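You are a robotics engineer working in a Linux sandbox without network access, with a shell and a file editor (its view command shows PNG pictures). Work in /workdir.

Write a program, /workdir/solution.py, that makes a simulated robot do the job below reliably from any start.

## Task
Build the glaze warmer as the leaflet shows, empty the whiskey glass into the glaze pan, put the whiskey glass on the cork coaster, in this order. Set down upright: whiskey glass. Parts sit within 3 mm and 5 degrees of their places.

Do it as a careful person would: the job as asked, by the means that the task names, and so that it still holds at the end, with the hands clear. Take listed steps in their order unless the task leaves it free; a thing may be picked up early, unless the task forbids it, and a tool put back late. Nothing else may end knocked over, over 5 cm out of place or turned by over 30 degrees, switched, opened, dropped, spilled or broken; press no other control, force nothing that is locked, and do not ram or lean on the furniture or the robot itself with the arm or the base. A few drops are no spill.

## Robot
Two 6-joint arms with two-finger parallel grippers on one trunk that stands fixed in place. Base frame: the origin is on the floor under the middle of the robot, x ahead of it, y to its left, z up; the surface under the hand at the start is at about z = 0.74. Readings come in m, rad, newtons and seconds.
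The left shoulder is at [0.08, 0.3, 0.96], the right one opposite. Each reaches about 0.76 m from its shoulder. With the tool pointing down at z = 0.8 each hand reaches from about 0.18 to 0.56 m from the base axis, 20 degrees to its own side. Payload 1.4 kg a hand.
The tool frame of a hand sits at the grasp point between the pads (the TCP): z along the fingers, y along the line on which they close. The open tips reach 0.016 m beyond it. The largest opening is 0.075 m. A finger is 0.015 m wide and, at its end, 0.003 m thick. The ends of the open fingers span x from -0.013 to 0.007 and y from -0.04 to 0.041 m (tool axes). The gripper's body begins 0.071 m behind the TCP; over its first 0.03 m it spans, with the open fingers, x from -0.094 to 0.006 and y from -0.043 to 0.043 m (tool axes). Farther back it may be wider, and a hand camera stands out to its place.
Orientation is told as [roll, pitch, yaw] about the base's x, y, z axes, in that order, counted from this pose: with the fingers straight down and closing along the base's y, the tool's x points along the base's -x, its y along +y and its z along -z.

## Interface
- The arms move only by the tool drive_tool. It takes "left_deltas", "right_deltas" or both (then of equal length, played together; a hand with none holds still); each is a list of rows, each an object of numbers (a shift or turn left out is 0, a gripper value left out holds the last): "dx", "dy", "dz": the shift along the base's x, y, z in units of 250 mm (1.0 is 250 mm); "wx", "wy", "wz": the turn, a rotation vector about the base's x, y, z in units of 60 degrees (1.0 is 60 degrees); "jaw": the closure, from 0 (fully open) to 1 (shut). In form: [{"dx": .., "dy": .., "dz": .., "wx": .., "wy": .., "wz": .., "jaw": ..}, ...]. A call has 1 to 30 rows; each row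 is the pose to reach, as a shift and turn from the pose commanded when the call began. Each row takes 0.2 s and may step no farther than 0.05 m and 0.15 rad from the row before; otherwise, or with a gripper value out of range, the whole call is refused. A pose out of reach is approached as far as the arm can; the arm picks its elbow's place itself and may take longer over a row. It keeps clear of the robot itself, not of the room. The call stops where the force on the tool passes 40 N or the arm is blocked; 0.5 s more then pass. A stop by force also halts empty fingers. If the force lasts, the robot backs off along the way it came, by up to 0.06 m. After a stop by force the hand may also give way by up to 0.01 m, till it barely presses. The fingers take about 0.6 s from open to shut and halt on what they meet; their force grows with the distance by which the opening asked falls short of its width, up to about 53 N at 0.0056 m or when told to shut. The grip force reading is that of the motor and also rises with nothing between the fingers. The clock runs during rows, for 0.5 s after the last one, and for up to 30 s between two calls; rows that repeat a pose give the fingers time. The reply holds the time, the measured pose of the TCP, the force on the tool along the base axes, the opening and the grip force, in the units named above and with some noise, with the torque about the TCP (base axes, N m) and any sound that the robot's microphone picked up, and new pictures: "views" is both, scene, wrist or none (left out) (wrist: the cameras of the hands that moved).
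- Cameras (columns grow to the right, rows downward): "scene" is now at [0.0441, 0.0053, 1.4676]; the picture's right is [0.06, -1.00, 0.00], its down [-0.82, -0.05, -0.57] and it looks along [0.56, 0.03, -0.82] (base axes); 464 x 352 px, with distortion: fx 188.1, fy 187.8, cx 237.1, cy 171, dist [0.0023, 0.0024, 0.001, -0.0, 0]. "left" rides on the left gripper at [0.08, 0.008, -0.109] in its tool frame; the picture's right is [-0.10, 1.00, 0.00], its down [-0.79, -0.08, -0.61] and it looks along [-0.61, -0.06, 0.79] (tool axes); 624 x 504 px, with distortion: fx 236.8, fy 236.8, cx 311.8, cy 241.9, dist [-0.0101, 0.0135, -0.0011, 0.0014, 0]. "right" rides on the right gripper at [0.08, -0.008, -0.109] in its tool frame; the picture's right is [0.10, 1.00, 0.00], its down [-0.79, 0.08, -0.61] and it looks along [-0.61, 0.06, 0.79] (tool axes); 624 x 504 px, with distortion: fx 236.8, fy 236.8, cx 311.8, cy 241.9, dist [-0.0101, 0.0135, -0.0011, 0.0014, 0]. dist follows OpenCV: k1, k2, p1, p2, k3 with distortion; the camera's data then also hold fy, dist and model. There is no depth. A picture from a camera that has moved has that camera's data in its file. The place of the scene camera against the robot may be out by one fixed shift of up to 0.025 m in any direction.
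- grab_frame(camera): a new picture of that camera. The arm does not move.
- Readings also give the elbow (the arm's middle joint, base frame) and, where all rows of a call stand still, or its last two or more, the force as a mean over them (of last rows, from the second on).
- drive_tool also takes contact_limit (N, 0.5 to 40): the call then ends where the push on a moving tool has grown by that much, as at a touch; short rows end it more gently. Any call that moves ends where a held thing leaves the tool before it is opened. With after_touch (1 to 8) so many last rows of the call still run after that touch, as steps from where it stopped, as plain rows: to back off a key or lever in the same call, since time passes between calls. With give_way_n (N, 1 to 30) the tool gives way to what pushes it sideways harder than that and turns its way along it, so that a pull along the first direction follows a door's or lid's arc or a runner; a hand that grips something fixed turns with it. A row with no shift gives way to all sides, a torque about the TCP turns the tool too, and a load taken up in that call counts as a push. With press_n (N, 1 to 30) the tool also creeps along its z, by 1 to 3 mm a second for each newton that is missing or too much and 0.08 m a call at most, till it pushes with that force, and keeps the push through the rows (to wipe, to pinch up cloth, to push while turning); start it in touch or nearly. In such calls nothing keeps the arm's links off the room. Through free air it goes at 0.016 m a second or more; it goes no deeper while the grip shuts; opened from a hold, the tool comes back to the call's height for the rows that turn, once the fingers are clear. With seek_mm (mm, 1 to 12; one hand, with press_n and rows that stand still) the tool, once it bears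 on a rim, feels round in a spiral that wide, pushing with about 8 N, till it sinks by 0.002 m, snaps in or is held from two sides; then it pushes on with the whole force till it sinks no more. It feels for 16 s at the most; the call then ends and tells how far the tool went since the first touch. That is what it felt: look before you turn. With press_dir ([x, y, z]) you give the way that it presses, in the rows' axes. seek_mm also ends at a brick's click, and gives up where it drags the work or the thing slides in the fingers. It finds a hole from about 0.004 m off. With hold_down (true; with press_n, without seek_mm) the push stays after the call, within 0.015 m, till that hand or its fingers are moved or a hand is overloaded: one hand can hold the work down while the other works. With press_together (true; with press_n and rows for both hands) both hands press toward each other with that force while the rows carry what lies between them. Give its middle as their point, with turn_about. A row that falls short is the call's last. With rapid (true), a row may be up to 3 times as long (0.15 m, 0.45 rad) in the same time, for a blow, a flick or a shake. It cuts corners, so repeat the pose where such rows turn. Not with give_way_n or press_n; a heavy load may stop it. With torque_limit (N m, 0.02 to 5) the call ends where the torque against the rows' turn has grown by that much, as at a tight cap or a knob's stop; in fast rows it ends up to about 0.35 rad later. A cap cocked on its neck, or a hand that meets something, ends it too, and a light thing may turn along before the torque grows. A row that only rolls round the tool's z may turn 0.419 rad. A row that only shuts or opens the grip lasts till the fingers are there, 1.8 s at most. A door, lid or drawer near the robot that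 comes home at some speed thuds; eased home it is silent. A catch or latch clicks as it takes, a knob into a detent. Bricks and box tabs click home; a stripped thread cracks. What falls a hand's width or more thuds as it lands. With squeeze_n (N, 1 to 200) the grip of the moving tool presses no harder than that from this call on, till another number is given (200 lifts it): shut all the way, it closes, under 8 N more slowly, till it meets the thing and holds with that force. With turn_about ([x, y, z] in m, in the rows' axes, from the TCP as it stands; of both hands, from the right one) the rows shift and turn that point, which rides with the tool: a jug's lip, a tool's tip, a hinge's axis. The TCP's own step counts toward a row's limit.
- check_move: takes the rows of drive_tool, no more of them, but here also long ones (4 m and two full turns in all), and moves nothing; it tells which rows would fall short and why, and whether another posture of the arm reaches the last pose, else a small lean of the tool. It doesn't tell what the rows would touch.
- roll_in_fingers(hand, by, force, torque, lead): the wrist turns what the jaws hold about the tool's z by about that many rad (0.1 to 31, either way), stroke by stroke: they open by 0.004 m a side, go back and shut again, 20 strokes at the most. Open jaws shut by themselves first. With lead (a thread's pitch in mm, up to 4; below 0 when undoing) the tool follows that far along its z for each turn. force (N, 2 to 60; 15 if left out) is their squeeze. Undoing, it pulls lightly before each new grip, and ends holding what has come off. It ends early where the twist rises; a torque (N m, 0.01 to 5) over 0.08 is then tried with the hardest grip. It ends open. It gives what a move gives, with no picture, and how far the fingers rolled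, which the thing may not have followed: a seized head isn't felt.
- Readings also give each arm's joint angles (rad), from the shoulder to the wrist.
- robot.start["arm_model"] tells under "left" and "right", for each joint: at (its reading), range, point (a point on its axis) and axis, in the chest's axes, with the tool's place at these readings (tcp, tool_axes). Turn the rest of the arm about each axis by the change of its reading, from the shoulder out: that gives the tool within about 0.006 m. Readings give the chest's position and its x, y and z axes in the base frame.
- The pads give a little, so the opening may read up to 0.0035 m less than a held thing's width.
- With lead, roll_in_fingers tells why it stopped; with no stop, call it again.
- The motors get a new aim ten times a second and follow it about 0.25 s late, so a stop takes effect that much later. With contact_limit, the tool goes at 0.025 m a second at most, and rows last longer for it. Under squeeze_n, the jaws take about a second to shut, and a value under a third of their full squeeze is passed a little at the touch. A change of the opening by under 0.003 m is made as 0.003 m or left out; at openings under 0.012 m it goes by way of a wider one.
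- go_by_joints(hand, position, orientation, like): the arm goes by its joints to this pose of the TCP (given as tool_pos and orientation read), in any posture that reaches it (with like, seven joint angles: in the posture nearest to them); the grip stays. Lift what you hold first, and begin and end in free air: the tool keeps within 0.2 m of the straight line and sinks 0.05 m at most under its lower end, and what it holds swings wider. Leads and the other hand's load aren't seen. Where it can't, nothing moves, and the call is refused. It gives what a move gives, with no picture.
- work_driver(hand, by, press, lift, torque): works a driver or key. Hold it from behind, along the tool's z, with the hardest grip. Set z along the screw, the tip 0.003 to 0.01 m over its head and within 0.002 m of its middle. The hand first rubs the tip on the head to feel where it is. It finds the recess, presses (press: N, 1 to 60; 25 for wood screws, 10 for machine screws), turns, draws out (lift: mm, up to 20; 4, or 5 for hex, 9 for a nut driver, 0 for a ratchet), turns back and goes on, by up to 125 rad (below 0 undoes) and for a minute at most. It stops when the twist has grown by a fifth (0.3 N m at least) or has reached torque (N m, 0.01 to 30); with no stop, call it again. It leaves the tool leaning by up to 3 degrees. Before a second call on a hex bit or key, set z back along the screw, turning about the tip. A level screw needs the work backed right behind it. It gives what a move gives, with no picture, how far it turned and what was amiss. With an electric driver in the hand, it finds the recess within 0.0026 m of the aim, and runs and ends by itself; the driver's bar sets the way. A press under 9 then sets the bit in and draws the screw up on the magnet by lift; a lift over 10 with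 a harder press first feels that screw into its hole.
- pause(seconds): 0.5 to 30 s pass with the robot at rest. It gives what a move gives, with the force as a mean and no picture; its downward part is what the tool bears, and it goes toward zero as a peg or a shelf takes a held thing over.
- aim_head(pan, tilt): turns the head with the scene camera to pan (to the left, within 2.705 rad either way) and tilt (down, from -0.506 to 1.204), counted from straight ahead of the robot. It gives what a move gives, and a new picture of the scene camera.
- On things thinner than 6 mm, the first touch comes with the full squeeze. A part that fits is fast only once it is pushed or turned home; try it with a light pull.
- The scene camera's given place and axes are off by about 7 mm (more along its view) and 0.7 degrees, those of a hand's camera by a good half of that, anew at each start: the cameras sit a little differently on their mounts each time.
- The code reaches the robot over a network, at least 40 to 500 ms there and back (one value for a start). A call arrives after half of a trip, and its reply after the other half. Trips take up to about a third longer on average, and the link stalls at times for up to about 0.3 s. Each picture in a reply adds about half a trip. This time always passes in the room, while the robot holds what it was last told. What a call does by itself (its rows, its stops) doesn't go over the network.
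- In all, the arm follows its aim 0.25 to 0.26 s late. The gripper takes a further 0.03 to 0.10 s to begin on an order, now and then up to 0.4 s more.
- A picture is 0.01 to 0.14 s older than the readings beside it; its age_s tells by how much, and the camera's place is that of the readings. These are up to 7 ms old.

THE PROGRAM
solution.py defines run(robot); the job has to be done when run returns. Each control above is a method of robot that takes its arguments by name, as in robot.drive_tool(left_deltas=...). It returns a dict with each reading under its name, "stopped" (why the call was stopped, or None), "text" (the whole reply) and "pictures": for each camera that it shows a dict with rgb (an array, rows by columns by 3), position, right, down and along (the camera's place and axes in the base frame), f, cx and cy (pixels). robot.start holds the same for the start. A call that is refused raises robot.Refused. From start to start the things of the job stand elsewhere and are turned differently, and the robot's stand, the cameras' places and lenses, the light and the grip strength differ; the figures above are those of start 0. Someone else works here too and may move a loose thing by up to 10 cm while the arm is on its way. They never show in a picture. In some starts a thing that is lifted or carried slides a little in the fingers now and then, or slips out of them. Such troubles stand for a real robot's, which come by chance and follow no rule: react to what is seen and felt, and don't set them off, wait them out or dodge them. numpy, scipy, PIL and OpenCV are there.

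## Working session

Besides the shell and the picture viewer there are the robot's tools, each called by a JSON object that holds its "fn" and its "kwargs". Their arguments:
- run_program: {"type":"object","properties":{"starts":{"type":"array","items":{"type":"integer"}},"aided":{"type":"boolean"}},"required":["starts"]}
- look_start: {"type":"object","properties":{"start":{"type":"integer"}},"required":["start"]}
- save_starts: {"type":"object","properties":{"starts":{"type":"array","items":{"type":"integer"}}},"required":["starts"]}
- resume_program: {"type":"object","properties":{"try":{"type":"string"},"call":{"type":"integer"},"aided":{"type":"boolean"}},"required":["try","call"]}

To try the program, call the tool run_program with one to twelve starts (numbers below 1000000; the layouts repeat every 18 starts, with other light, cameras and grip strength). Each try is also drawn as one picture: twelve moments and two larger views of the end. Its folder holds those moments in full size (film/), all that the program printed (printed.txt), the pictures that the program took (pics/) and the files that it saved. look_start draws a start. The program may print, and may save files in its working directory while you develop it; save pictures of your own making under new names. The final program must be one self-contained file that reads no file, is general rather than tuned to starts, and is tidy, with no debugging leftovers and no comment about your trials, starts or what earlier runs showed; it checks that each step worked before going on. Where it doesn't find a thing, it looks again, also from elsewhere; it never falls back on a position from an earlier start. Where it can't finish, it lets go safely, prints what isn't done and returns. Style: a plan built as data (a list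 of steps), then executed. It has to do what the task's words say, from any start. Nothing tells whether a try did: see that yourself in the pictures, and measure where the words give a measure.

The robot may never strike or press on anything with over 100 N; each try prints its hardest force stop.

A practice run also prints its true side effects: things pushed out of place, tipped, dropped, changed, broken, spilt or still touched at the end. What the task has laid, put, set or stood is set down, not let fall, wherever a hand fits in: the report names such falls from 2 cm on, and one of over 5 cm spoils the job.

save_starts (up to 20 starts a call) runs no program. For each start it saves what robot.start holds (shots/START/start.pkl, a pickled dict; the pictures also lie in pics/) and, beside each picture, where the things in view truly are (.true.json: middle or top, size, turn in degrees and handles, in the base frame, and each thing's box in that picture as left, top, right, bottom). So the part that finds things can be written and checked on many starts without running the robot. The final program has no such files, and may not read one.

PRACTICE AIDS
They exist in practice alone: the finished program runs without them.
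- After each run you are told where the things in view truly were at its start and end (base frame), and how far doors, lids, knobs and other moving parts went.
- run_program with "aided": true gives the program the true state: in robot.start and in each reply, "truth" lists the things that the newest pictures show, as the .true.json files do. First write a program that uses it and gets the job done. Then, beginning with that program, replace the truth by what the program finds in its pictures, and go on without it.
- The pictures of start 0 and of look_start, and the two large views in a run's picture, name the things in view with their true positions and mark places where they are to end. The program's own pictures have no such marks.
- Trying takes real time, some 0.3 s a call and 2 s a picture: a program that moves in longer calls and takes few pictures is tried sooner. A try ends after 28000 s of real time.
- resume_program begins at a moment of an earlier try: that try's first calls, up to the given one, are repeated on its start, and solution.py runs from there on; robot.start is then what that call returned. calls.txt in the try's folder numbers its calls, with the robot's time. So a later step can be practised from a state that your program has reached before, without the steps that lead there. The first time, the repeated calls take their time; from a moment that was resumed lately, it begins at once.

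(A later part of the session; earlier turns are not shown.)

{"fn": "run_program", "kwargs": {"starts": [4], "aided": true}}

```text
start 4: the program ran to its end; ended at 379 s after 178 calls; force stops 1, the hardest at 40 N; side effects: none; picture: runs/009_start4/film.png
truly, at the start (base frame, m): fuel can middle [0.291, -0.041, 0.772], turned 88.0 degrees; side frame middle [0.308, -0.265, 0.797], turned 0.0 degrees; side frame middle [0.356, -0.265, 0.797], turned 0.0 degrees; top plate middle [0.512, -0.27, 0.774], turned -90.0 degrees; glaze pan middle [0.468, 0.1, 0.794], turned -180.0 degrees; whiskey glass middle [0.275, 0.059, 0.792], turned -56.0 degrees; cork coaster middle [0.287, 0.166, 0.755], turned -3.0 degrees; white prep board middle [0.442, -0.085, 0.754], turned -90.0 degrees; warmer base middle [0.502, -0.085, 0.76], turned -90.0 degrees; glaze warmer leaflet middle [0.748, -0.128, 0.873], turned -91.0 degrees
truly, at the end (base frame, m): fuel can middle [0.503, -0.086, 0.778], turned 82.0 degrees; side frame middle [0.504, -0.138, 0.8], turned -90.0 degrees; side frame middle [0.511, -0.021, 0.773], turned -98.0 degrees; top plate middle [0.504, -0.074, 0.813], turned -90.0 degrees; glaze pan middle [0.384, 0.121, 0.794], turned 142.0 degrees; whiskey glass middle [0.276, 0.059, 0.792], turned -56.0 degrees; cork coaster middle [0.288, 0.166, 0.755], turned -4.0 degrees
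   [158] STOPPED stopped in row 10 (left hand): the force on the tool passed its limit at 40 N (the readings are from after the stop); the commanded pose is now the measured one
   [166] STOPPED stopped in row 5 (left hand): the arm was blocked; the commanded pose is now the measured one
   [172] STOPPED stopped in row 13 (left hand): the arm was blocked; the commanded pose is now the measured one
calls 178 sim time 378.4 cpu 27.3
```

```bash
cd /workdir && ls && ls src dev runs && wc -l src/*.py && cat build.sh
```

```text
__pycache__
build.sh
dev
pics
runs
shots
solution.py
src
start0
v
dev:
b1.py
b2.py
b3.py
b4.py
b5.py
b6.py
b7.py
crop.py
e1.py
e2.py
e3.py
fake.py
g1.py
g2.py
g3.py
g4.py
h1.py
k1.py
k2.py
lay.py
lib0.py
mont.py
p1.py
pour0.py
rec.py
runs
show.py
src_v0
t.py
v
vis0.py
x1.py
x2.py

runs:
002_start1
003_start4
004_start17
005_start2
008_start0
008_start1
008_start11
008_start12
008_start14
008_start16
008_start17
008_start3
008_start6
008_start7
008_start8
008_start9
009_start4

src:
10_geometry.py
20_shapes.py
30_vision.py
40_kinematics.py
50_arm.py
60_bench.py
70_looking.py
75_grips.py
80_handling.py
  115 src/10_geometry.py
  326 src/20_shapes.py
  247 src/30_vision.py
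  108 src/40_kinematics.py
  173 src/50_arm.py
   94 src/60_bench.py
  103 src/70_looking.py
   87 src/75_grips.py
   36 src/80_handling.py
 1289 total
#!/bin/bash
cd /workdir; if [ -n "$1" ]; then cat src/*.py dev/rec.py "$@" > solution.py; else cat src/*.py > solution.py; fi; python3 -m py_compile solution.py
```

```bash
cd /workdir && cat src/00*.py src/10_geometry.py src/20_shapes.py
```

```text
"""Builds the glaze warmer, empties the whiskey glass into its pan and sets the glass on the coaster.

Every part has a small 3D model whose edges are fitted to the pictures. The board and the parts on
it calibrate each arm as it works; a part in the hand is measured against the warmer and steered
into its place. Lengths are in metres, poses are 4 x 4 matrices in the base frame, or stacks of them.
"""
import itertools

import cv2
import numpy as np
from scipy.spatial.transform import Rotation

# ------------------------------------------------------------------------------------------ poses

X_AXIS, Y_AXIS, UP = np.eye(3)
DEG = np.pi / 180
FINGERS_DOWN = np.diag([-1.0, 1.0, -1.0])
inverse = np.linalg.inv


def norm(v):
    return np.linalg.norm(v, axis=-1)


def unit(v):
    v = np.asarray(v, float)
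    return v / (norm(v)[..., None] + 1e-12)


def wrap(angle):
    return (angle + np.pi) % (2 * np.pi) - np.pi


def times(amounts, vector):
    return np.asarray(amounts, float)[..., None] * vector


def turn(vector):
    vector = np.asarray(vector, float)
    return Rotation.from_rotvec(vector.reshape(-1, 3)).as_matrix().reshape(vector.shape + (3,))


def turn_vector(R):
    return Rotation.from_matrix(R.reshape(-1, 3, 3)).as_rotvec().reshape(R.shape[:-1])


def pose(position=(0, 0, 0), R=np.eye(3)):
    T = np.zeros(np.broadcast_shapes(np.shape(position)[:-1], R.shape[:-2]) + (4, 4))
    T[..., :3, :3], T[..., :3, 3], T[..., 3, 3] = R, position, 1
    return T


def origin(T):
    return T[..., :3, 3]


def axes(T):
    return T[..., :3, :3]


def upright(position=(0, 0, 0), yaw=0.0):
    return pose(position, turn(times(yaw, UP)))


def carry(T, points):
    """One point, or a list of points, given in the frame T."""
    points = np.asarray(points, float)
    if points.ndim == 1:
        return axes(T) @ points + origin(T)
    return points @ axes(T).swapaxes(-1, -2) + origin(T)[..., None, :]


def shifted(T, by):
    return pose(origin(T) + by, axes(T))


def nudged(T, twist):
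    """T shifted by twist[:3] and turned about its own origin by twist[3:], in base axes."""
    return pose(origin(T) + twist[..., :3], turn(twist[..., 3:]) @ axes(T))


def twist_between(A, B):
    """The twist that nudges A onto B."""
    return np.concatenate([origin(B) - origin(A), turn_vector(axes(B) @ axes(A).swapaxes(-1, -2))], -1)


def yaw_of(T):
    return np.arctan2(T[..., 1, 0] - T[..., 0, 1], T[..., 0, 0] + T[..., 1, 1])


def tilt_of(T):
    return np.arccos(np.clip(T[..., 2, 2], -1, 1))


def tool_axes(heading, lean, roll=0.0):
    """Fingers leaning from straight down towards a heading, then rolled about that heading."""
    return turn(times(heading, UP)) @ turn(times(roll, X_AXIS)) @ turn(times(lean, -Y_AXIS)) @ FINGERS_DOWN


def orthonormal(R):
    u, _, vt = np.linalg.svd(R)
    return u @ vt


def spread(shift, angle, frame=np.eye(3)):
    """Covariance of a twist from standard deviations along and about the axes of a frame."""
    root = np.kron(np.eye(2), frame) @ np.diag(np.r_[np.ones(3) * shift, np.ones(3) * angle] + 1e-6)
    return root @ root.T


def combinations(*choices):
    """Every combination of the given values, as one array for each kind."""
    return np.array(list(itertools.product(*choices)), float).T


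# ----------------------------------------------------------------------------------------- shapes

TABLE_Z, BOARD_Z = 0.740, 0.752
BASE_HEIGHT, RECESS_DEPTH = 0.017, 0.010
PEG_ALONG, PEG_ACROSS, PEG_LENGTH = 0.042, 0.060, 0.009
FRAME_HEIGHT, PLATE_THICKNESS = 0.062, 0.004
PAN_RADIUS, PAN_HEIGHT = 0.061, 0.078
GLASS_RADIUS, GLASS_HEIGHT, COASTER_HEIGHT = 0.027, 0.080, 0.006
HANDLE = np.array([[0.084, 0, 0.0681], [0.152, 0, 0.0767]])

# How red, green and blue change on crossing an edge inwards; ANY takes every change of colour.
DARK = -np.ones(3) / 3
YELLOW = np.array([0.5, 0.5, -1.0])
BLUE = np.array([-1.0, 0.0, 1.0])
RED = np.array([1.0, -0.7, -0.3])
ANY = np.zeros(3)

# Columns of a table of edge samples. A sample shows where both of its faces look at the camera.
AT, ALONG, INWARD, FACE, OTHER_FACE, COLOUR = (slice(i, i + 3) for i in range(0, 18, 3))
WEIGHT = 18


def edge_table(at, along, inward, face, other_face, colour, weight):
    columns = [np.broadcast_to(c, at.shape) for c in (at, along, inward, face, other_face, colour)]
    return np.hstack(columns + [np.full((len(at), 1), float(weight))])


def carry_edges(T, edges):
    moved = edges.copy()
    moved[:, :15] = (edges[:, :15].reshape(-1, 3) @ T[:3, :3].T).reshape(-1, 15)
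    moved[:, AT] += T[:3, 3]
    return moved


def line(a, b, count, margin=0.06):
    a, b = np.array(a, float), np.array(b, float)
    return a + np.linspace(margin, 1 - margin, count)[:, None] * (b - a), unit(b - a)


def circle(centre, radius, count):
    """Points, tangents and outward normals of a level circle."""
    angle = (np.arange(count) + 0.5) * 2 * np.pi / count
    out = np.c_[np.cos(angle), np.sin(angle), np.zeros(count)]
    return centre + radius * out, np.cross(UP, out), out


class Shape:
    """Edges that a camera can see on a part, and the solids that it fills."""

    def __init__(self):
        self.edges = np.zeros((0, 19))
        self.barrels = []
        self.solids = []
        self.shading = None
        self.tint = None

    def mark(self, at, along, inward, face, colour, weight=1.0, other_face=None):
        other_face = face if other_face is None else other_face
        self.edges = np.vstack([self.edges, edge_table(at, along, inward, face, other_face, colour, weight)])

    def corner(self, at, along, a, b, colour, from_a=1.0, from_b=1.0, crease=0.0):
        """The edge between faces a and b: an outline seen from either one, a crease from both."""
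        if from_a:
            self.mark(at, along, -b, a, colour, from_a, -b)
        if from_b:
            self.mark(at, along, -a, b, colour, from_b, -a)
        if crease:
            self.mark(at, along, -b, a, ANY, crease, b)

    def slab(self, half, bottom, top, colour, pitch, crease=0.0, foot=1.0, posts=0.0):
        """The edges of a box round the z axis."""
        for out in (X_AXIS, Y_AXIS, -X_AXIS, -Y_AXIS):
            side = np.cross(UP, out)
            middle, reach = out * (np.abs(out[:2]) @ half), side * (np.abs(side[:2]) @ half)
            count = max(4, int(2 * norm(reach) / pitch))
            at, along = line(middle - reach, middle + reach, count, 0.06 if count > 4 else 0.25)
            self.corner(at + UP * top, along, UP, out, colour, crease=crease)
            self.corner(at + UP * bottom, along, out, -UP, colour, foot, foot)
            if posts:
                at, along = line(middle + reach + UP * bottom, middle + reach + UP * top, int((top - bottom) / pitch))
                self.corner(at, along, out, side, colour, posts, posts, crease)

    def disc(self, centre, radius, count, colour, weight=1.0):
        at, along, out = circle(np.array(centre, float), radius, count)
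        self.mark(at, along, -out, UP, colour, weight)

    def hoop(self, z, radius, count, inward, colour, weight=1.0):
        at, along, out = circle(UP * z, radius, count)
        self.mark(at, along, inward, out, colour, weight)

    def barrel(self, a, b, radius, count, colour, weight=1.0, flare=0.0):
        self.barrels.append((np.array(a, float), np.array(b, float), radius, count, colour, weight, flare))

    def box(self, low, high):
        low, high = np.array(low, float), np.array(high, float)
        self.solids.append((False, (low + high) / 2, (high - low) / 2))

    def drum(self, radius, bottom, top, at=(0, 0)):
        self.solids.append((True, np.r_[at, (bottom + top) / 2], np.array([radius, radius, (top - bottom) / 2])))

    def edges_from(self, eye):
        """All edge samples, with the outlines that the round parts show to an eye."""
        tables = [self.edges]
        for a, b, radius, count, colour, weight, flare in self.barrels:
            at, along = line(a, b, count, 0.1)
            radii = radius + flare * np.linspace(0.1, 0.9, count)
            across = eye - a - along * ((eye - a) @ along)
            if norm(across) > 1.2 * radius:
                near, side = radius / norm(across), np.cross(along, unit(across))
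                for sign in (1, -1):
                    out = unit(across) * near + sign * side * np.sqrt(1 - near ** 2)
                    view = unit(eye - at)
                    tables.append(edge_table(at + times(radii, out), along, -out, view, view, colour, weight))
        return np.vstack(tables)

    def distance(self, points):
        """Signed distance of points from the solids."""
        nearest = np.full(points.shape[:-1], np.inf)
        for round_, centre, half in self.solids:
            x, y, z = (np.abs(points[..., i] - centre[i]) for i in range(3))
            sides = [np.hypot(x, y) - half[0]] if round_ else [x - half[0], y - half[1]]
            d = np.array(sides + [z - half[2]])
            nearest = np.minimum(nearest, np.sqrt((np.maximum(d, 0) ** 2).sum(0)) + np.minimum(d.max(0), 0))
        return nearest

    def skin(self):
        """Points that cover the solids."""
        points = []
        for round_, centre, half in self.solids:
            x, y, z = (np.linspace(-h, h, 2 + int(h / 0.012)) for h in half)
            if round_:
                points += [circle(centre + UP * level, half[0], 4 + int(half[0] / 0.004))[0] for level in z]
            else:
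                points.append(centre + combinations(x, y, z).T)
        return np.vstack(points)

    def hides(self, points, eye, grow, first=None):
        """Which points lie behind or in the (first so many) solids, grown by a margin, seen from an eye."""
        hidden = np.zeros(len(points), bool)
        ray = eye - points + 1e-9
        for round_, centre, half in self.solids[:first]:
            start, half = points - centre, half + grow
            a, b = (-half - start) / ray, (half - start) / ray
            enter, leave = np.minimum(a, b).max(1), np.maximum(a, b).min(1)
            if round_:
                square = (ray[:, :2] ** 2).sum(1)
                middle = -(start[:, :2] * ray[:, :2]).sum(1) / square
                chord = np.sqrt(np.maximum(middle ** 2 - ((start[:, :2] ** 2).sum(1) - half[..., 0] ** 2) / square, 0))
                enter, leave = np.maximum(enter, middle - chord), np.minimum(leave, middle + chord)
            hidden |= (enter < leave) & (leave > 0) & (enter < 1)
        return hidden


def peg_holes():
    return [np.array([a * PEG_ALONG, b * PEG_ACROSS, 0]) for a in (-1, 1) for b in (-1, 1)]


def board_shape():
    s = Shape()
    s.slab((0.170, 0.280), -0.012, 0, -YELLOW, 0.012, foot=0.3)
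    s.box((-0.170, -0.280, -0.012), (0.170, 0.280, 0))
    return s


def rack_shape():
    s = Shape()
    s.slab((0.065, 0.040), 0, 0.014, YELLOW, 0.008, foot=0.0)
    s.box((-0.065, -0.040, 0), (0.065, 0.040, 0.014))
    return s


def block_shape(low, high):
    s = Shape()
    s.box(low, high)
    return s


def trunk_shape():
    """The robot's own deck with the mast of its head and both shoulders."""
    s = block_shape((-0.3, -0.47, 0.7), (0.17, 0.47, 0.87))
    s.drum(0.05, 0.87, 1.5, (-0.035, 0))
    for side in (1, -1):
        s.drum(0.06, 0.87, 1.02, (0.06, side * 0.3))
    return s


def base_shape():
    s = Shape()
    s.slab((0.0724, 0.0724), 0, BASE_HEIGHT, DARK, 0.006, crease=0.4, foot=0.2)
    for hole in peg_holes():
        s.disc(hole + UP * BASE_HEIGHT, 0.0042, 10, DARK)
    at, along, out = circle(UP * BASE_HEIGHT, 0.0285, 36)
    s.mark(at, along, -out, UP, DARK, 1.0, -out)
    s.box((-0.073, -0.073, 0), (0.073, 0.073, BASE_HEIGHT))
    return s


def can_shape():
    s = Shape()
    s.hoop(0.0150, 0.0282, 40, UP, BLUE)
    s.hoop(0.0345, 0.0282, 40, -UP, BLUE)
    s.barrel(UP * 0.015, UP * 0.0345, 0.028, 6, BLUE)
    at, along, out = circle(UP * 0.0402, 0.0269, 40)
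    s.mark(at, along, -out, UP, ANY, 0.7, -out)
    s.drum(0.028, 0, 0.040)
    return s


def frame_shape():
    """Long axis along x, origin under the middle of the lower bar."""
    s = Shape()
    s.slab((0.054, 0.004), 0, FRAME_HEIGHT, YELLOW, 0.005, crease=0.4, foot=0.7, posts=1.0)
    for face in (Y_AXIS, -Y_AXIS):
        for wall, a, b, count in ((UP, (-0.028, 0, 0.015), (0.028, 0, 0.015), 10),
                                  (-UP, (-0.028, 0, 0.047), (0.028, 0, 0.047), 10),
                                  (X_AXIS, (-0.036, 0, 0.023), (-0.036, 0, 0.039), 4),
                                  (-X_AXIS, (0.036, 0, 0.023), (0.036, 0, 0.039), 4)):
            at, along = line(a, b, count)
            s.corner(at + face * 0.004, along, face, wall, YELLOW, crease=0.4)
    for x in (-PEG_ALONG, PEG_ALONG):
        s.disc((x, 0, FRAME_HEIGHT + 0.0075), 0.0038, 10, ANY, 0.5)
        s.barrel((x, 0, -0.007), (x, 0, -0.001), 0.0038, 3, YELLOW, 0.5)
        s.drum(0.004, -PEG_LENGTH, FRAME_HEIGHT + PEG_LENGTH, (x, 0))
        s.box((x * 45 / 42 - 0.009, -0.004, 0), (x * 45 / 42 + 0.009, 0.004, FRAME_HEIGHT))
    s.box((-0.054, -0.004, 0), (0.054, 0.004, 0.015))
    s.box((-0.054, -0.004, 0.047), (0.054, 0.004, FRAME_HEIGHT))
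    return s


def plate_shape():
    s = Shape()
    s.slab((0.073, 0.073), 0, PLATE_THICKNESS, ANY, 0.006, crease=0.5)
    s.disc(UP * PLATE_THICKNESS, 0.035, 40, ANY)
    for hole in peg_holes():
        s.disc(hole + UP * PLATE_THICKNESS, 0.0044, 10, ANY)
    s.box((-0.073, -0.073, 0), (0.073, 0.073, PLATE_THICKNESS))
    return s


def bowl_shape():
    s = Shape()
    s.disc(UP * PAN_HEIGHT, 0.0605, 72, -RED)
    s.hoop(0.002, 0.0588, 60, UP, RED)
    s.barrel(UP * 0.008, UP * 0.072, 0.0577, 8, RED, 0.3, flare=0.0035)
    s.drum(PAN_RADIUS, 0, PAN_HEIGHT)
    s.shading = 1
    return s


def pan_shape():
    """Origin under the middle of the bowl, handle along x."""
    s = bowl_shape()
    s.barrel(*HANDLE, 0.0088, 14, ANY)
    s.barrel((0.063, 0, 0.0654), HANDLE[0], 0.0045, 4, RED)
    s.box((0.061, -0.009, 0.059), (0.152, 0.009, 0.086))
    return s


def glass_shape():
    s = Shape()
    s.disc(UP * GLASS_HEIGHT, 0.0269, 40, DARK)
    s.disc(UP * GLASS_HEIGHT, 0.0246, 40, -DARK)
    s.barrel(UP * 0.008, UP * 0.060, 0.0245, 10, ANY, 0.5, flare=0.0012)
    s.drum(GLASS_RADIUS, 0, GLASS_HEIGHT)
    return s


def coaster_shape():
    s = Shape()
    at, along, out = circle(UP * 0.0053, 0.042, 56)
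    s.mark(at, along, -out, UP, ANY)
    s.drum(0.042, 0, COASTER_HEIGHT)
    s.tint = YELLOW
    return s


# Outline of each open finger of the right hand in tool axes: up the inner side, round the tip and
# down the outer side. The left hand is its mirror image.
FINGER_OUTLINES = 1e-3 * np.array([
    [[-48.0, -39.8, -32.7], [-9.9, -37.7, 12.0], [4.0, -38.3, 18.0], [5.7, -40.6, 16.4],
     [6.0, -45.3, -11.6], [4.9, -62.0, -48.5], [4.5, -62.3, -68.1]],
    [[-55.6, 39.6, -41.6], [-8.9, 37.0, 12.9], [4.1, 37.6, 17.5], [5.8, 39.8, 16.3],
     [5.9, 44.6, -11.2], [6.3, 62.0, -53.4], [6.8, 61.5, -60.6]]])
WIDEST = 0.075


def finger_outlines(side, opening):
    outlines = FINGER_OUTLINES * [1, -side, 1]
    return outlines + np.sign(outlines) * Y_AXIS * (opening - WIDEST) / 2


def fingers_shape(side, opening):
    s = Shape()
    for outline in finger_outlines(side, opening):
        inside = outline[[0, 1, 4, 5]].mean(0)
        for a, b, count in zip(outline, outline[1:], (14, 4, 2, 8, 14, 6)):
            at, along = line(a, b, count, 0.3 if count == 2 else 0.12)
            s.mark(at, along, unit(inside - (a + b) / 2), np.array([0.6, 0, -0.8]), DARK)
    return s


def hand_balls(opening):
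    """Balls (centre in tool axes, radius) that fill the fingers, and others for the body and camera."""
    finger = 1e-3 * np.array([[-7, 13, 2], [3, 15, 2], [-14, 3, 3], [3, 3, 3], [-24, -10, 4], [-10, -10, 4],
                              [2, -10, 4], [-34, -28, 8], [-18, -28, 8], [-2, -28, 8], [-42, -46, 12],
                              [-24, -46, 12], [-6, -46, 12], [-58, -62, 12], [-32, -62, 12], [-6, -62, 12]])
    x, z, radius = finger.T
    fingers = np.vstack([np.c_[x, sign * (opening / 2 + radius), z, radius] for sign in (1, -1)])
    palm = combinations((-79, -56, -33, -9), (-47, -16, 16, 47), [-86], [15]).T
    rest = [[-44, 0, -115, 34], [-44, 0, -145, 34], [-44, 0, -166, 40],
            [86, 0, -117, 26], [55, 0, -130, 14], [25, 0, -135, 14]]
    return fingers, 1e-3 * np.vstack([palm, rest])


class Thing:
    def __init__(self, name, shape, where=None):
        self.name, self.shape, self.pose = name, shape, where

    @property
    def position(self):
        return origin(self.pose)

    def distance(self, points):
        return self.shape.distance(carry(inverse(self.pose), points))

cat: 'src/00*.py': No such file or directory
```

```bash
cd /workdir && cat src/30_vision.py src/40_kinematics.py
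```

```text
# ----------------------------------------------------------------------------------------- vision

def white_balanced(rgb):
    """The picture with its palest bright parts made grey and given a set brightness."""
    pixels = rgb[::4, ::4].reshape(-1, 3).astype(np.float32)
    pixels = pixels[pixels.mean(1) >= np.percentile(pixels.mean(1), 70)]
    warmth = (pixels[:, 0] - pixels[:, 2]) / (pixels.sum(1) + 1)
    white = np.median(pixels[warmth <= np.percentile(warmth, 30)], axis=0)
    return rgb.astype(np.float32) * (220 / np.maximum(white, 60))


class Shot:
    """A picture with its lens and the best known pose of its camera."""

    def __init__(self, picture):
        self.image = white_balanced(np.asarray(picture["rgb"]))
        self.pose = pose(picture["position"], orthonormal(np.c_[picture["right"], picture["down"], picture["along"]]))
        self.focal = np.array([picture["f"], picture.get("fy", picture["f"])])
        self.centre = np.array([picture["cx"], picture["cy"]])
        self.lens = np.array(picture.get("dist", np.zeros(5)), float)
        self.size = np.array(self.image.shape[1::-1])
        self.covered = np.zeros(self.image.shape[:2], np.uint8)
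        self.sure = False

    @property
    def eye(self):
        return origin(self.pose)

    def project(self, points):
        v = (points - self.eye) @ axes(self.pose)
        depth = np.maximum(v[..., 2], 1e-3)
        x, y = np.clip(v[..., 0] / depth, -3, 3), np.clip(v[..., 1] / depth, -3, 3)
        k1, k2, p1, p2, k3 = self.lens
        r = np.minimum(x * x + y * y, 4)
        gain = 1 + r * (k1 + r * (k2 + r * k3))
        flat = np.stack([x * gain + 2 * p1 * x * y + p2 * (r + 2 * x * x),
                         y * gain + 2 * p2 * x * y + p1 * (r + 2 * y * y)], -1)
        return flat * self.focal + self.centre

    def shows(self, pixels):
        inside = ((pixels > 3) & (pixels < self.size - 4)).all(-1)
        index = np.clip(np.rint(pixels), 0, self.size - 1).astype(int)
        return inside & (self.covered[index[..., 1], index[..., 0]] == 0)

    def cover_gripper(self, tool, side, opening):
        """Leaves out the pixels that the hand's own fingers and body take up."""
        body = np.array([[0.005, y, -0.060] for y in (-0.05, 0.05)])
        for outline in (*finger_outlines(side, opening), body):
            pixels = self.project(carry(tool, outline))
            down = pixels[[0, -1]] * [1, 0] + [0, self.size[1]]
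            cv2.fillPoly(self.covered, [np.rint(np.vstack([pixels, down[::-1]])).astype(np.int32)], 1)
        self.covered = cv2.dilate(self.covered, np.ones((7, 7), np.uint8))

    def normals(self, edges, at):
        """Pixels of the edge samples at these points and the unit normals that point inwards."""
        pixels = self.project(at)
        along = unit(self.project(at + 1e-4 * edges[..., ALONG]) - pixels)
        normal = along[..., ::-1] * [-1, 1]
        inward = self.project(at + 1e-4 * edges[..., INWARD]) - pixels
        return pixels, normal * np.where((normal * inward).sum(-1) < 0, -1, 1)[..., None]

    def visible_edges(self, things, scenery=()):
        """The edge samples of the things that face the camera and that nothing hides."""
        tables = []
        for thing in things:
            eye = carry(inverse(thing.pose), self.eye)
            edges = thing.shape.edges_from(eye)
            view = unit(eye - edges[:, AT])
            edges = edges[((view * edges[:, FACE]).sum(1) > 0.03) & ((view * edges[:, OTHER_FACE]).sum(1) > 0)]
            edges = carry_edges(thing.pose, edges[~thing.shape.hides(edges[:, AT], eye, -0.0025, thing.shape.shading)])
            edges = edges[self.shows(self.project(edges[:, AT]))]
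            for other in scenery:
                if other is not thing and other.pose is not None and len(edges):
                    back = inverse(other.pose)
                    points = carry(back, edges[:, AT])
                    touching = other.shape.distance(points) < 0.003
                    margin = np.where(touching, -0.0015, 0.002)[:, None]
                    edges = edges[~other.shape.hides(points, carry(back, self.eye), margin)]
            tables.append(edges)
        return np.vstack(tables)

    def colours(self, pixels):
        pixels = pixels.astype(np.float32)
        return cv2.remap(self.image, pixels[..., 0], pixels[..., 1], cv2.INTER_LINEAR,
                         borderMode=cv2.BORDER_REPLICATE)

    def contrast_across(self, edges, pixels, normals, reach):
        """The wanted contrast at each half pixel along each normal, from -reach to reach."""
        middle = pixels[:, None] + normals[:, None] * np.arange(-reach - 1, reach + 1.1, 0.5)[:, None]
        along = (normals[:, ::-1] * [-1, 1])[:, None]
        profile = sum(self.colours(middle + k * along) for k in (-1, 0, 1)) / 3
        return contrast(profile[:, 4:] - profile[:, :-4], edges[:, None, COLOUR]) * self.shows(middle[:, 2:-2])

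    def pixel_rates(self, at, normals, pivot):
        """How far each sample moves along its normal per unit of a twist about the pivot."""
        moves = self.project(at[:, None] + 1e-5 * np.eye(3)) - self.project(at)[:, None]
        rates = (moves * normals[:, None]).sum(-1) / 1e-5
        return np.c_[rates, np.cross(at - pivot, rates)]


def contrast(change, colour):
    return np.where(colour.any(-1), (change * colour).sum(-1), norm(change) / 1.7)


def nearest_edges(strength, reach):
    """Offset of the best matching edge along each normal, and how clear that edge is (0 to 1)."""
    offsets, middle = np.arange(-reach, reach + 0.1, 0.5), strength[:, 1:-1]
    peaks = (middle >= strength[:, :-2]) & (middle > strength[:, 2:]) & (middle > 4)
    merit = peaks * np.sqrt(np.abs(middle)) * np.exp(-(offsets[1:-1] / reach) ** 2)
    best, rows = merit.argmax(1) + 1, np.arange(len(strength))
    a, b, c = (strength[rows, best + k] for k in (-1, 0, 1))
    offset = offsets[best] + np.clip(0.25 * (a - c) / np.minimum(a - 2 * b + c, -1e-6), -0.25, 0.25)
    return offset, peaks.any(1) * np.clip(b / 12, 0, 1)


class Fit:
    """A twist found in pictures, its covariance, and the weight of edges in view and matched."""

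    def __init__(self, twist, covariance, in_view=0.0, matched=0.0):
        self.twist, self.covariance, self.in_view, self.matched = twist, covariance, in_view, matched

    @property
    def share(self):
        return self.matched / max(self.in_view, 1e-9)

    @property
    def merit(self):
        return 1.3 * self.matched - 0.3 * self.in_view

    def holds(self, share=0.5, matched=15):
        return self.share >= share and self.matched >= matched


def fit_edges(mover, shots, things, scenery, prior):
    """Moves one thing, or the camera of one shot, until the edges lie on those in the pictures."""
    start, sign = mover.pose, -1 if isinstance(mover, Shot) else 1
    stiffness = np.linalg.inv(prior)

    def sample(twist, reach):
        mover.pose = nudged(start, twist)
        parts = [(np.zeros(0), np.zeros((0, 6)), np.zeros((0, 4 * reach + 1)))]
        for shot in shots:
            edges = shot.visible_edges(things, scenery)
            if len(edges):
                pixels, normals = shot.normals(edges, edges[:, AT])
                parts.append((edges[:, WEIGHT], sign * shot.pixel_rates(edges[:, AT], normals, origin(mover.pose)),
                              shot.contrast_across(edges, pixels, normals, reach)))
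        return [np.concatenate(column) for column in zip(*parts)]

    def refine(twist):
        result = Fit(twist, prior)
        for reach in (4, 3, 2, 2):
            worth, rates, strength = sample(twist, reach)
            if len(worth) < 6:
                return Fit(twist, prior)
            offset, clarity = nearest_edges(strength, reach)
            step = np.zeros(6)
            for _ in range(4):
                weight = worth * clarity / (1 + ((offset - rates @ step) * 3 / reach) ** 2) ** 2
                information = rates.T @ (rates * weight[:, None]) + stiffness
                step = np.linalg.solve(information, rates.T @ (weight * offset) - stiffness @ twist)
            twist = twist + step
            close = np.exp(-((offset - rates @ step) / 1.1) ** 4) * clarity
            result = Fit(twist, np.linalg.inv(information), worth.sum(), close @ worth)
        return result

    best, root = refine(np.zeros(6)), np.linalg.cholesky(prior)
    for scale in (1, 0.5, 0.25):
        twists, wander = likely_twists(sample, best.twist * (scale < 1), scale * root)
        best = max([best, *map(refine, twists)], key=lambda fit: fit.merit - 0.5 * fit.twist @ stiffness @ fit.twist)
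        if wander < 6:
            break
    mover.pose = nudged(start, best.twist)
    return best


def likely_twists(sample, centre, root):
    """Starting points for a fit, from draws round a twist, and how many pixels those draws wander."""
    rates = (sample(centre, 1)[1] @ root).astype(np.float32)
    if len(rates) < 6:
        return [], 0
    wander = float(np.sqrt(np.mean((rates ** 2).sum(1))))
    reach = int(np.clip(4 * wander, 6, 90))
    worth, _, strength = sample(centre, reach)
    merit = (np.sqrt(np.clip(strength / 40, 0, 1)) * worth[:, None]).astype(np.float32)
    rng = np.random.default_rng(0)
    draws, width = rng.normal(0, 1.3, (2500, 6)), 0.35
    while True:
        blurred = cv2.GaussianBlur(merit, (0, 1), max(1.0, 2 * width * wander))
        index = np.clip(2 * (draws @ rates.T + reach) + 0.5, 0, 4 * reach).astype(int)
        score = blurred[np.arange(len(worth)), index].sum(1) - 0.15 * (draws ** 2).sum(1)
        draws = draws[np.argsort(-score)]
        if width * wander < 0.5:
            break
        draws = np.repeat(draws[:100], 15, axis=0) + rng.normal(0, 0.8 * width, (1500, 6))
        width *= 0.65
    picks = []
    for draw in draws[:400]:
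        if len(picks) < 3 and all(np.sqrt(np.mean((rates @ (draw - p)) ** 2)) > 1.2 for p in picks):
            picks.append(draw)
    return [centre + root @ draw for draw in picks], wander


def edge_votes(shot, thing, poses, blur):
    """For a thing at poses that are close and turned alike: the contrast on its edges, and their weight."""
    middle = poses[len(poses) // 2]
    edges = shot.visible_edges([Thing(thing.name, thing.shape, middle)])
    edges = edges[::1 + len(edges) // 70 * (len(poses) > 1)]
    if not len(edges):
        return np.zeros((2, len(poses)))
    normals = blur * shot.normals(edges, edges[:, AT])[1]
    pixels = shot.project(edges[:, AT] + (origin(poses) - origin(middle))[:, None])
    across, along = (contrast(shot.colours(pixels + step) - shot.colours(pixels - step), edges[:, COLOUR])
                     for step in (normals, normals[:, ::-1] * [-1, 1]))
    votes, weight = np.clip((across - 0.5 * np.abs(along)) / 25, 0, 1), edges[:, WEIGHT] * shot.shows(pixels)
    if thing.shape.tint is not None:
        inside = shot.colours(pixels + 2 * normals)
        votes *= np.clip(inside @ thing.shape.tint / (0.1 * inside.sum(-1) + 5), 0, 1)
    return np.array([(votes * weight).sum(1), weight.sum(1)])


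def likely_poses(shots, thing, poses, count, blur=1.5):
    """The best few of the given poses for a thing, well apart."""
    kinds = np.c_[np.floor(origin(poses) / [0.06, 0.06, 1]), np.round(poses[:, :2, 2] / 0.06),
                  np.round(yaw_of(poses) / DEG)]
    group = np.unique(kinds, axis=0, return_inverse=True)[1].ravel()
    tally = np.zeros((2, len(poses)))
    for members in (group == g for g in range(group.max() + 1)):
        tally[:, members] = sum(edge_votes(shot, thing, poses[members], blur) for shot in shots)
    score = tally[0] / (tally[1] + 0.3 * tally[1].max() + 1e-9)
    found = []
    for _ in range(count):
        found.append(poses[score.argmax()])
        score[norm(origin(poses) - origin(found[-1])) < 0.02] = -1
    return found


def spun(T, degrees):
    """Poses turned about their own upright axis by each of the angles."""
    return (T[..., None, :, :] @ upright(yaw=np.array(degrees) * DEG)).reshape(-1, 4, 4)


def grid(centre, half_x, half_y, pitch):
    x, y = np.meshgrid(np.arange(-half_x, half_x + 1e-9, pitch), np.arange(-half_y, half_y + 1e-9, pitch))
    return centre + np.c_[x.ravel(), y.ravel(), np.zeros(x.size)]


# ------------------------------------------------------------------------------------- kinematics

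JOINTS = [0, 1, 3, 4, 5, 6]


class Chain:
    """An arm as its motors tell it: a swivel, three joints in one upright plane, a swing and a roll.

    Its angles are zero with all links pointing straight up and the swing and roll in their middle.
    """

    def __init__(self, model, chest):
        points = np.array(model["point"])[JOINTS] + chest
        axis = unit(np.array(model["axis"])[JOINTS])
        wrist = points[5] + axis[5] * ((points[4] - points[5]) @ axis[5])
        tool = pose(np.array(model["tcp"]) + chest, orthonormal(np.array(model["tool_axes"]).T))
        self.shoulder = np.r_[points[0, :2], points[1, 2]]
        self.outset = norm(points[1] - self.shoulder)
        self.lengths = norm(np.diff([*points[1:4], wrist], axis=0))
        self.wrist_in_tool = carry(inverse(tool), wrist)
        sense = np.sign((axis * [UP, Y_AXIS, Y_AXIS, Y_AXIS, -X_AXIS, -UP]).sum(1))
        travel = (np.array(model["range"]).T - model["at"])[:, JOINTS]
        self.limits = self.solve(tool) + np.sort(sense * travel, axis=0)

    def joints(self, angles):
        """Where the shoulder, the elbow, the end of the forearm and the wrist are."""
        out = np.stack([np.cos(angles[..., :1]), np.sin(angles[..., :1]), 0 * angles[..., :1]], -1)
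        pitch = np.cumsum(angles[..., 1:4], -1)[..., None]
        links = self.lengths[:, None] * (np.sin(pitch) * out + np.cos(pitch) * UP)
        return self.shoulder + np.cumsum(np.concatenate([self.outset * out, links], -2), -2)

    def forward(self, angles):
        R = (turn(times(angles[..., 0], UP)) @ turn(times(angles[..., 1:4].sum(-1) - np.pi, Y_AXIS))
             @ turn(times(angles[..., 4], -X_AXIS)) @ turn(times(angles[..., 5], -UP)) @ FINGERS_DOWN)
        return pose(self.joints(angles)[..., 3, :] - R @ self.wrist_in_tool, R)

    def solve(self, tool):
        """Joint angles for a tool pose; out of reach, the elbow comes out stretched."""
        wrist = carry(tool, self.wrist_in_tool) - self.shoulder
        swivel = np.arctan2(wrist[..., 1], wrist[..., 0])
        R = turn(times(swivel, -UP)) @ axes(tool) @ FINGERS_DOWN
        pitch = np.arctan2(R[..., 0, 2], R[..., 2, 2]) + np.pi
        swing, roll = np.arcsin(np.clip(R[..., 1, 2], -1, 1)), -np.arctan2(R[..., 1, 0], R[..., 1, 1])
        upper, fore, last = self.lengths
        out, up = norm(wrist[..., :2]) - self.outset - last * np.sin(pitch), wrist[..., 2] - last * np.cos(pitch)
        elbow = np.arccos(np.clip((out ** 2 + up ** 2 - upper ** 2 - fore ** 2) / (2 * upper * fore), -1, 1))
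        lift = np.arctan2(out, up) - np.arctan2(fore * np.sin(elbow), upper + fore * np.cos(elbow))
        return np.stack([swivel, lift, elbow, pitch - lift - elbow, swing, roll], -1)

    def slack(self, angles):
        """How far the nearest joint is from its end, or the elbow or wrist from lining up."""
        ends = np.minimum(angles - self.limits[0], self.limits[1] - angles).min(-1)
        return np.minimum(ends, np.minimum(0.5 * (angles[..., 2] - 0.2), 1.35 - np.abs(angles[..., 4])))


class Calibration:
    """A Kalman filter for where the tool truly is at given joint readings.

    Its state holds joint offsets, a shift and tilt of the shoulder, a twist of the tool, the sag of
    shoulder and elbow, and a remainder that holds only near the present posture.
    """

    OFFSETS, SHOULDER, TOOL, SAG, LOCAL = slice(0, 6), slice(6, 12), slice(12, 18), slice(18, 20), slice(20, 26)
    LOCAL_SPREAD = np.r_[[0.0015] * 3, [0.003] * 3]

    def __init__(self, chain):
        self.chain = chain
        self.state = np.zeros(26)
        self.covariance = np.diag(np.r_[0.012, 0.012, 0.015, 0.035, 0.035, 0.035,
                                        0.014, 0.014, 0.005, 0.003, 0.003, 0.008,
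                                        [0.0015] * 3, [0.003] * 3, 0.02, 0.03, self.LOCAL_SPREAD] ** 2)

    def tool(self, angles, state=None):
        state = self.state if state is None else state
        joints = self.chain.joints(angles)
        levers = norm(joints[..., 3:, :2] - joints[..., :2, :2]) - [0.4, 0.25]
        angles = angles + state[..., self.OFFSETS] + (state[..., self.SAG] * levers) @ np.eye(6)[1:3]
        shoulder = pose(self.chain.shoulder)
        tool = nudged(shoulder, state[..., self.SHOULDER]) @ inverse(shoulder) @ self.chain.forward(angles)
        return nudged(tool @ nudged(pose(), state[..., self.TOOL]), state[..., self.LOCAL])

    def angles_for(self, target):
        """The joint readings that truly put the tool at a pose."""
        angles = self.chain.solve(target)
        for _ in range(3):
            angles = self.chain.solve(nudged(target, twist_between(self.tool(angles), self.chain.forward(angles))))
        return angles

    def rates(self, angles, mount):
        """Twist of the camera per unit of each state."""
        varied = self.tool(angles, self.state + 1e-5 * np.eye(len(self.state)))
        return twist_between(self.tool(angles) @ mount, varied @ mount).T / 1e-5

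    def age(self, distance):
        """Forgets the local remainder as the hand moves on."""
        keep = np.ones(len(self.state))
        keep[self.LOCAL] = 0.97 * np.exp(-distance / 0.2)
        self.state *= keep
        self.covariance *= np.outer(keep, keep)
        self.covariance[self.LOCAL, self.LOCAL] += np.diag((1 - keep[self.LOCAL] ** 2) * self.LOCAL_SPREAD ** 2)

    def learn(self, rates, fit):
        prior = rates @ self.covariance @ rates.T
        gain = self.covariance @ rates.T @ np.linalg.inv(prior)
        self.state = self.state + gain @ fit.twist
        self.covariance = self.covariance - gain @ (prior - fit.covariance) @ gain.T
```

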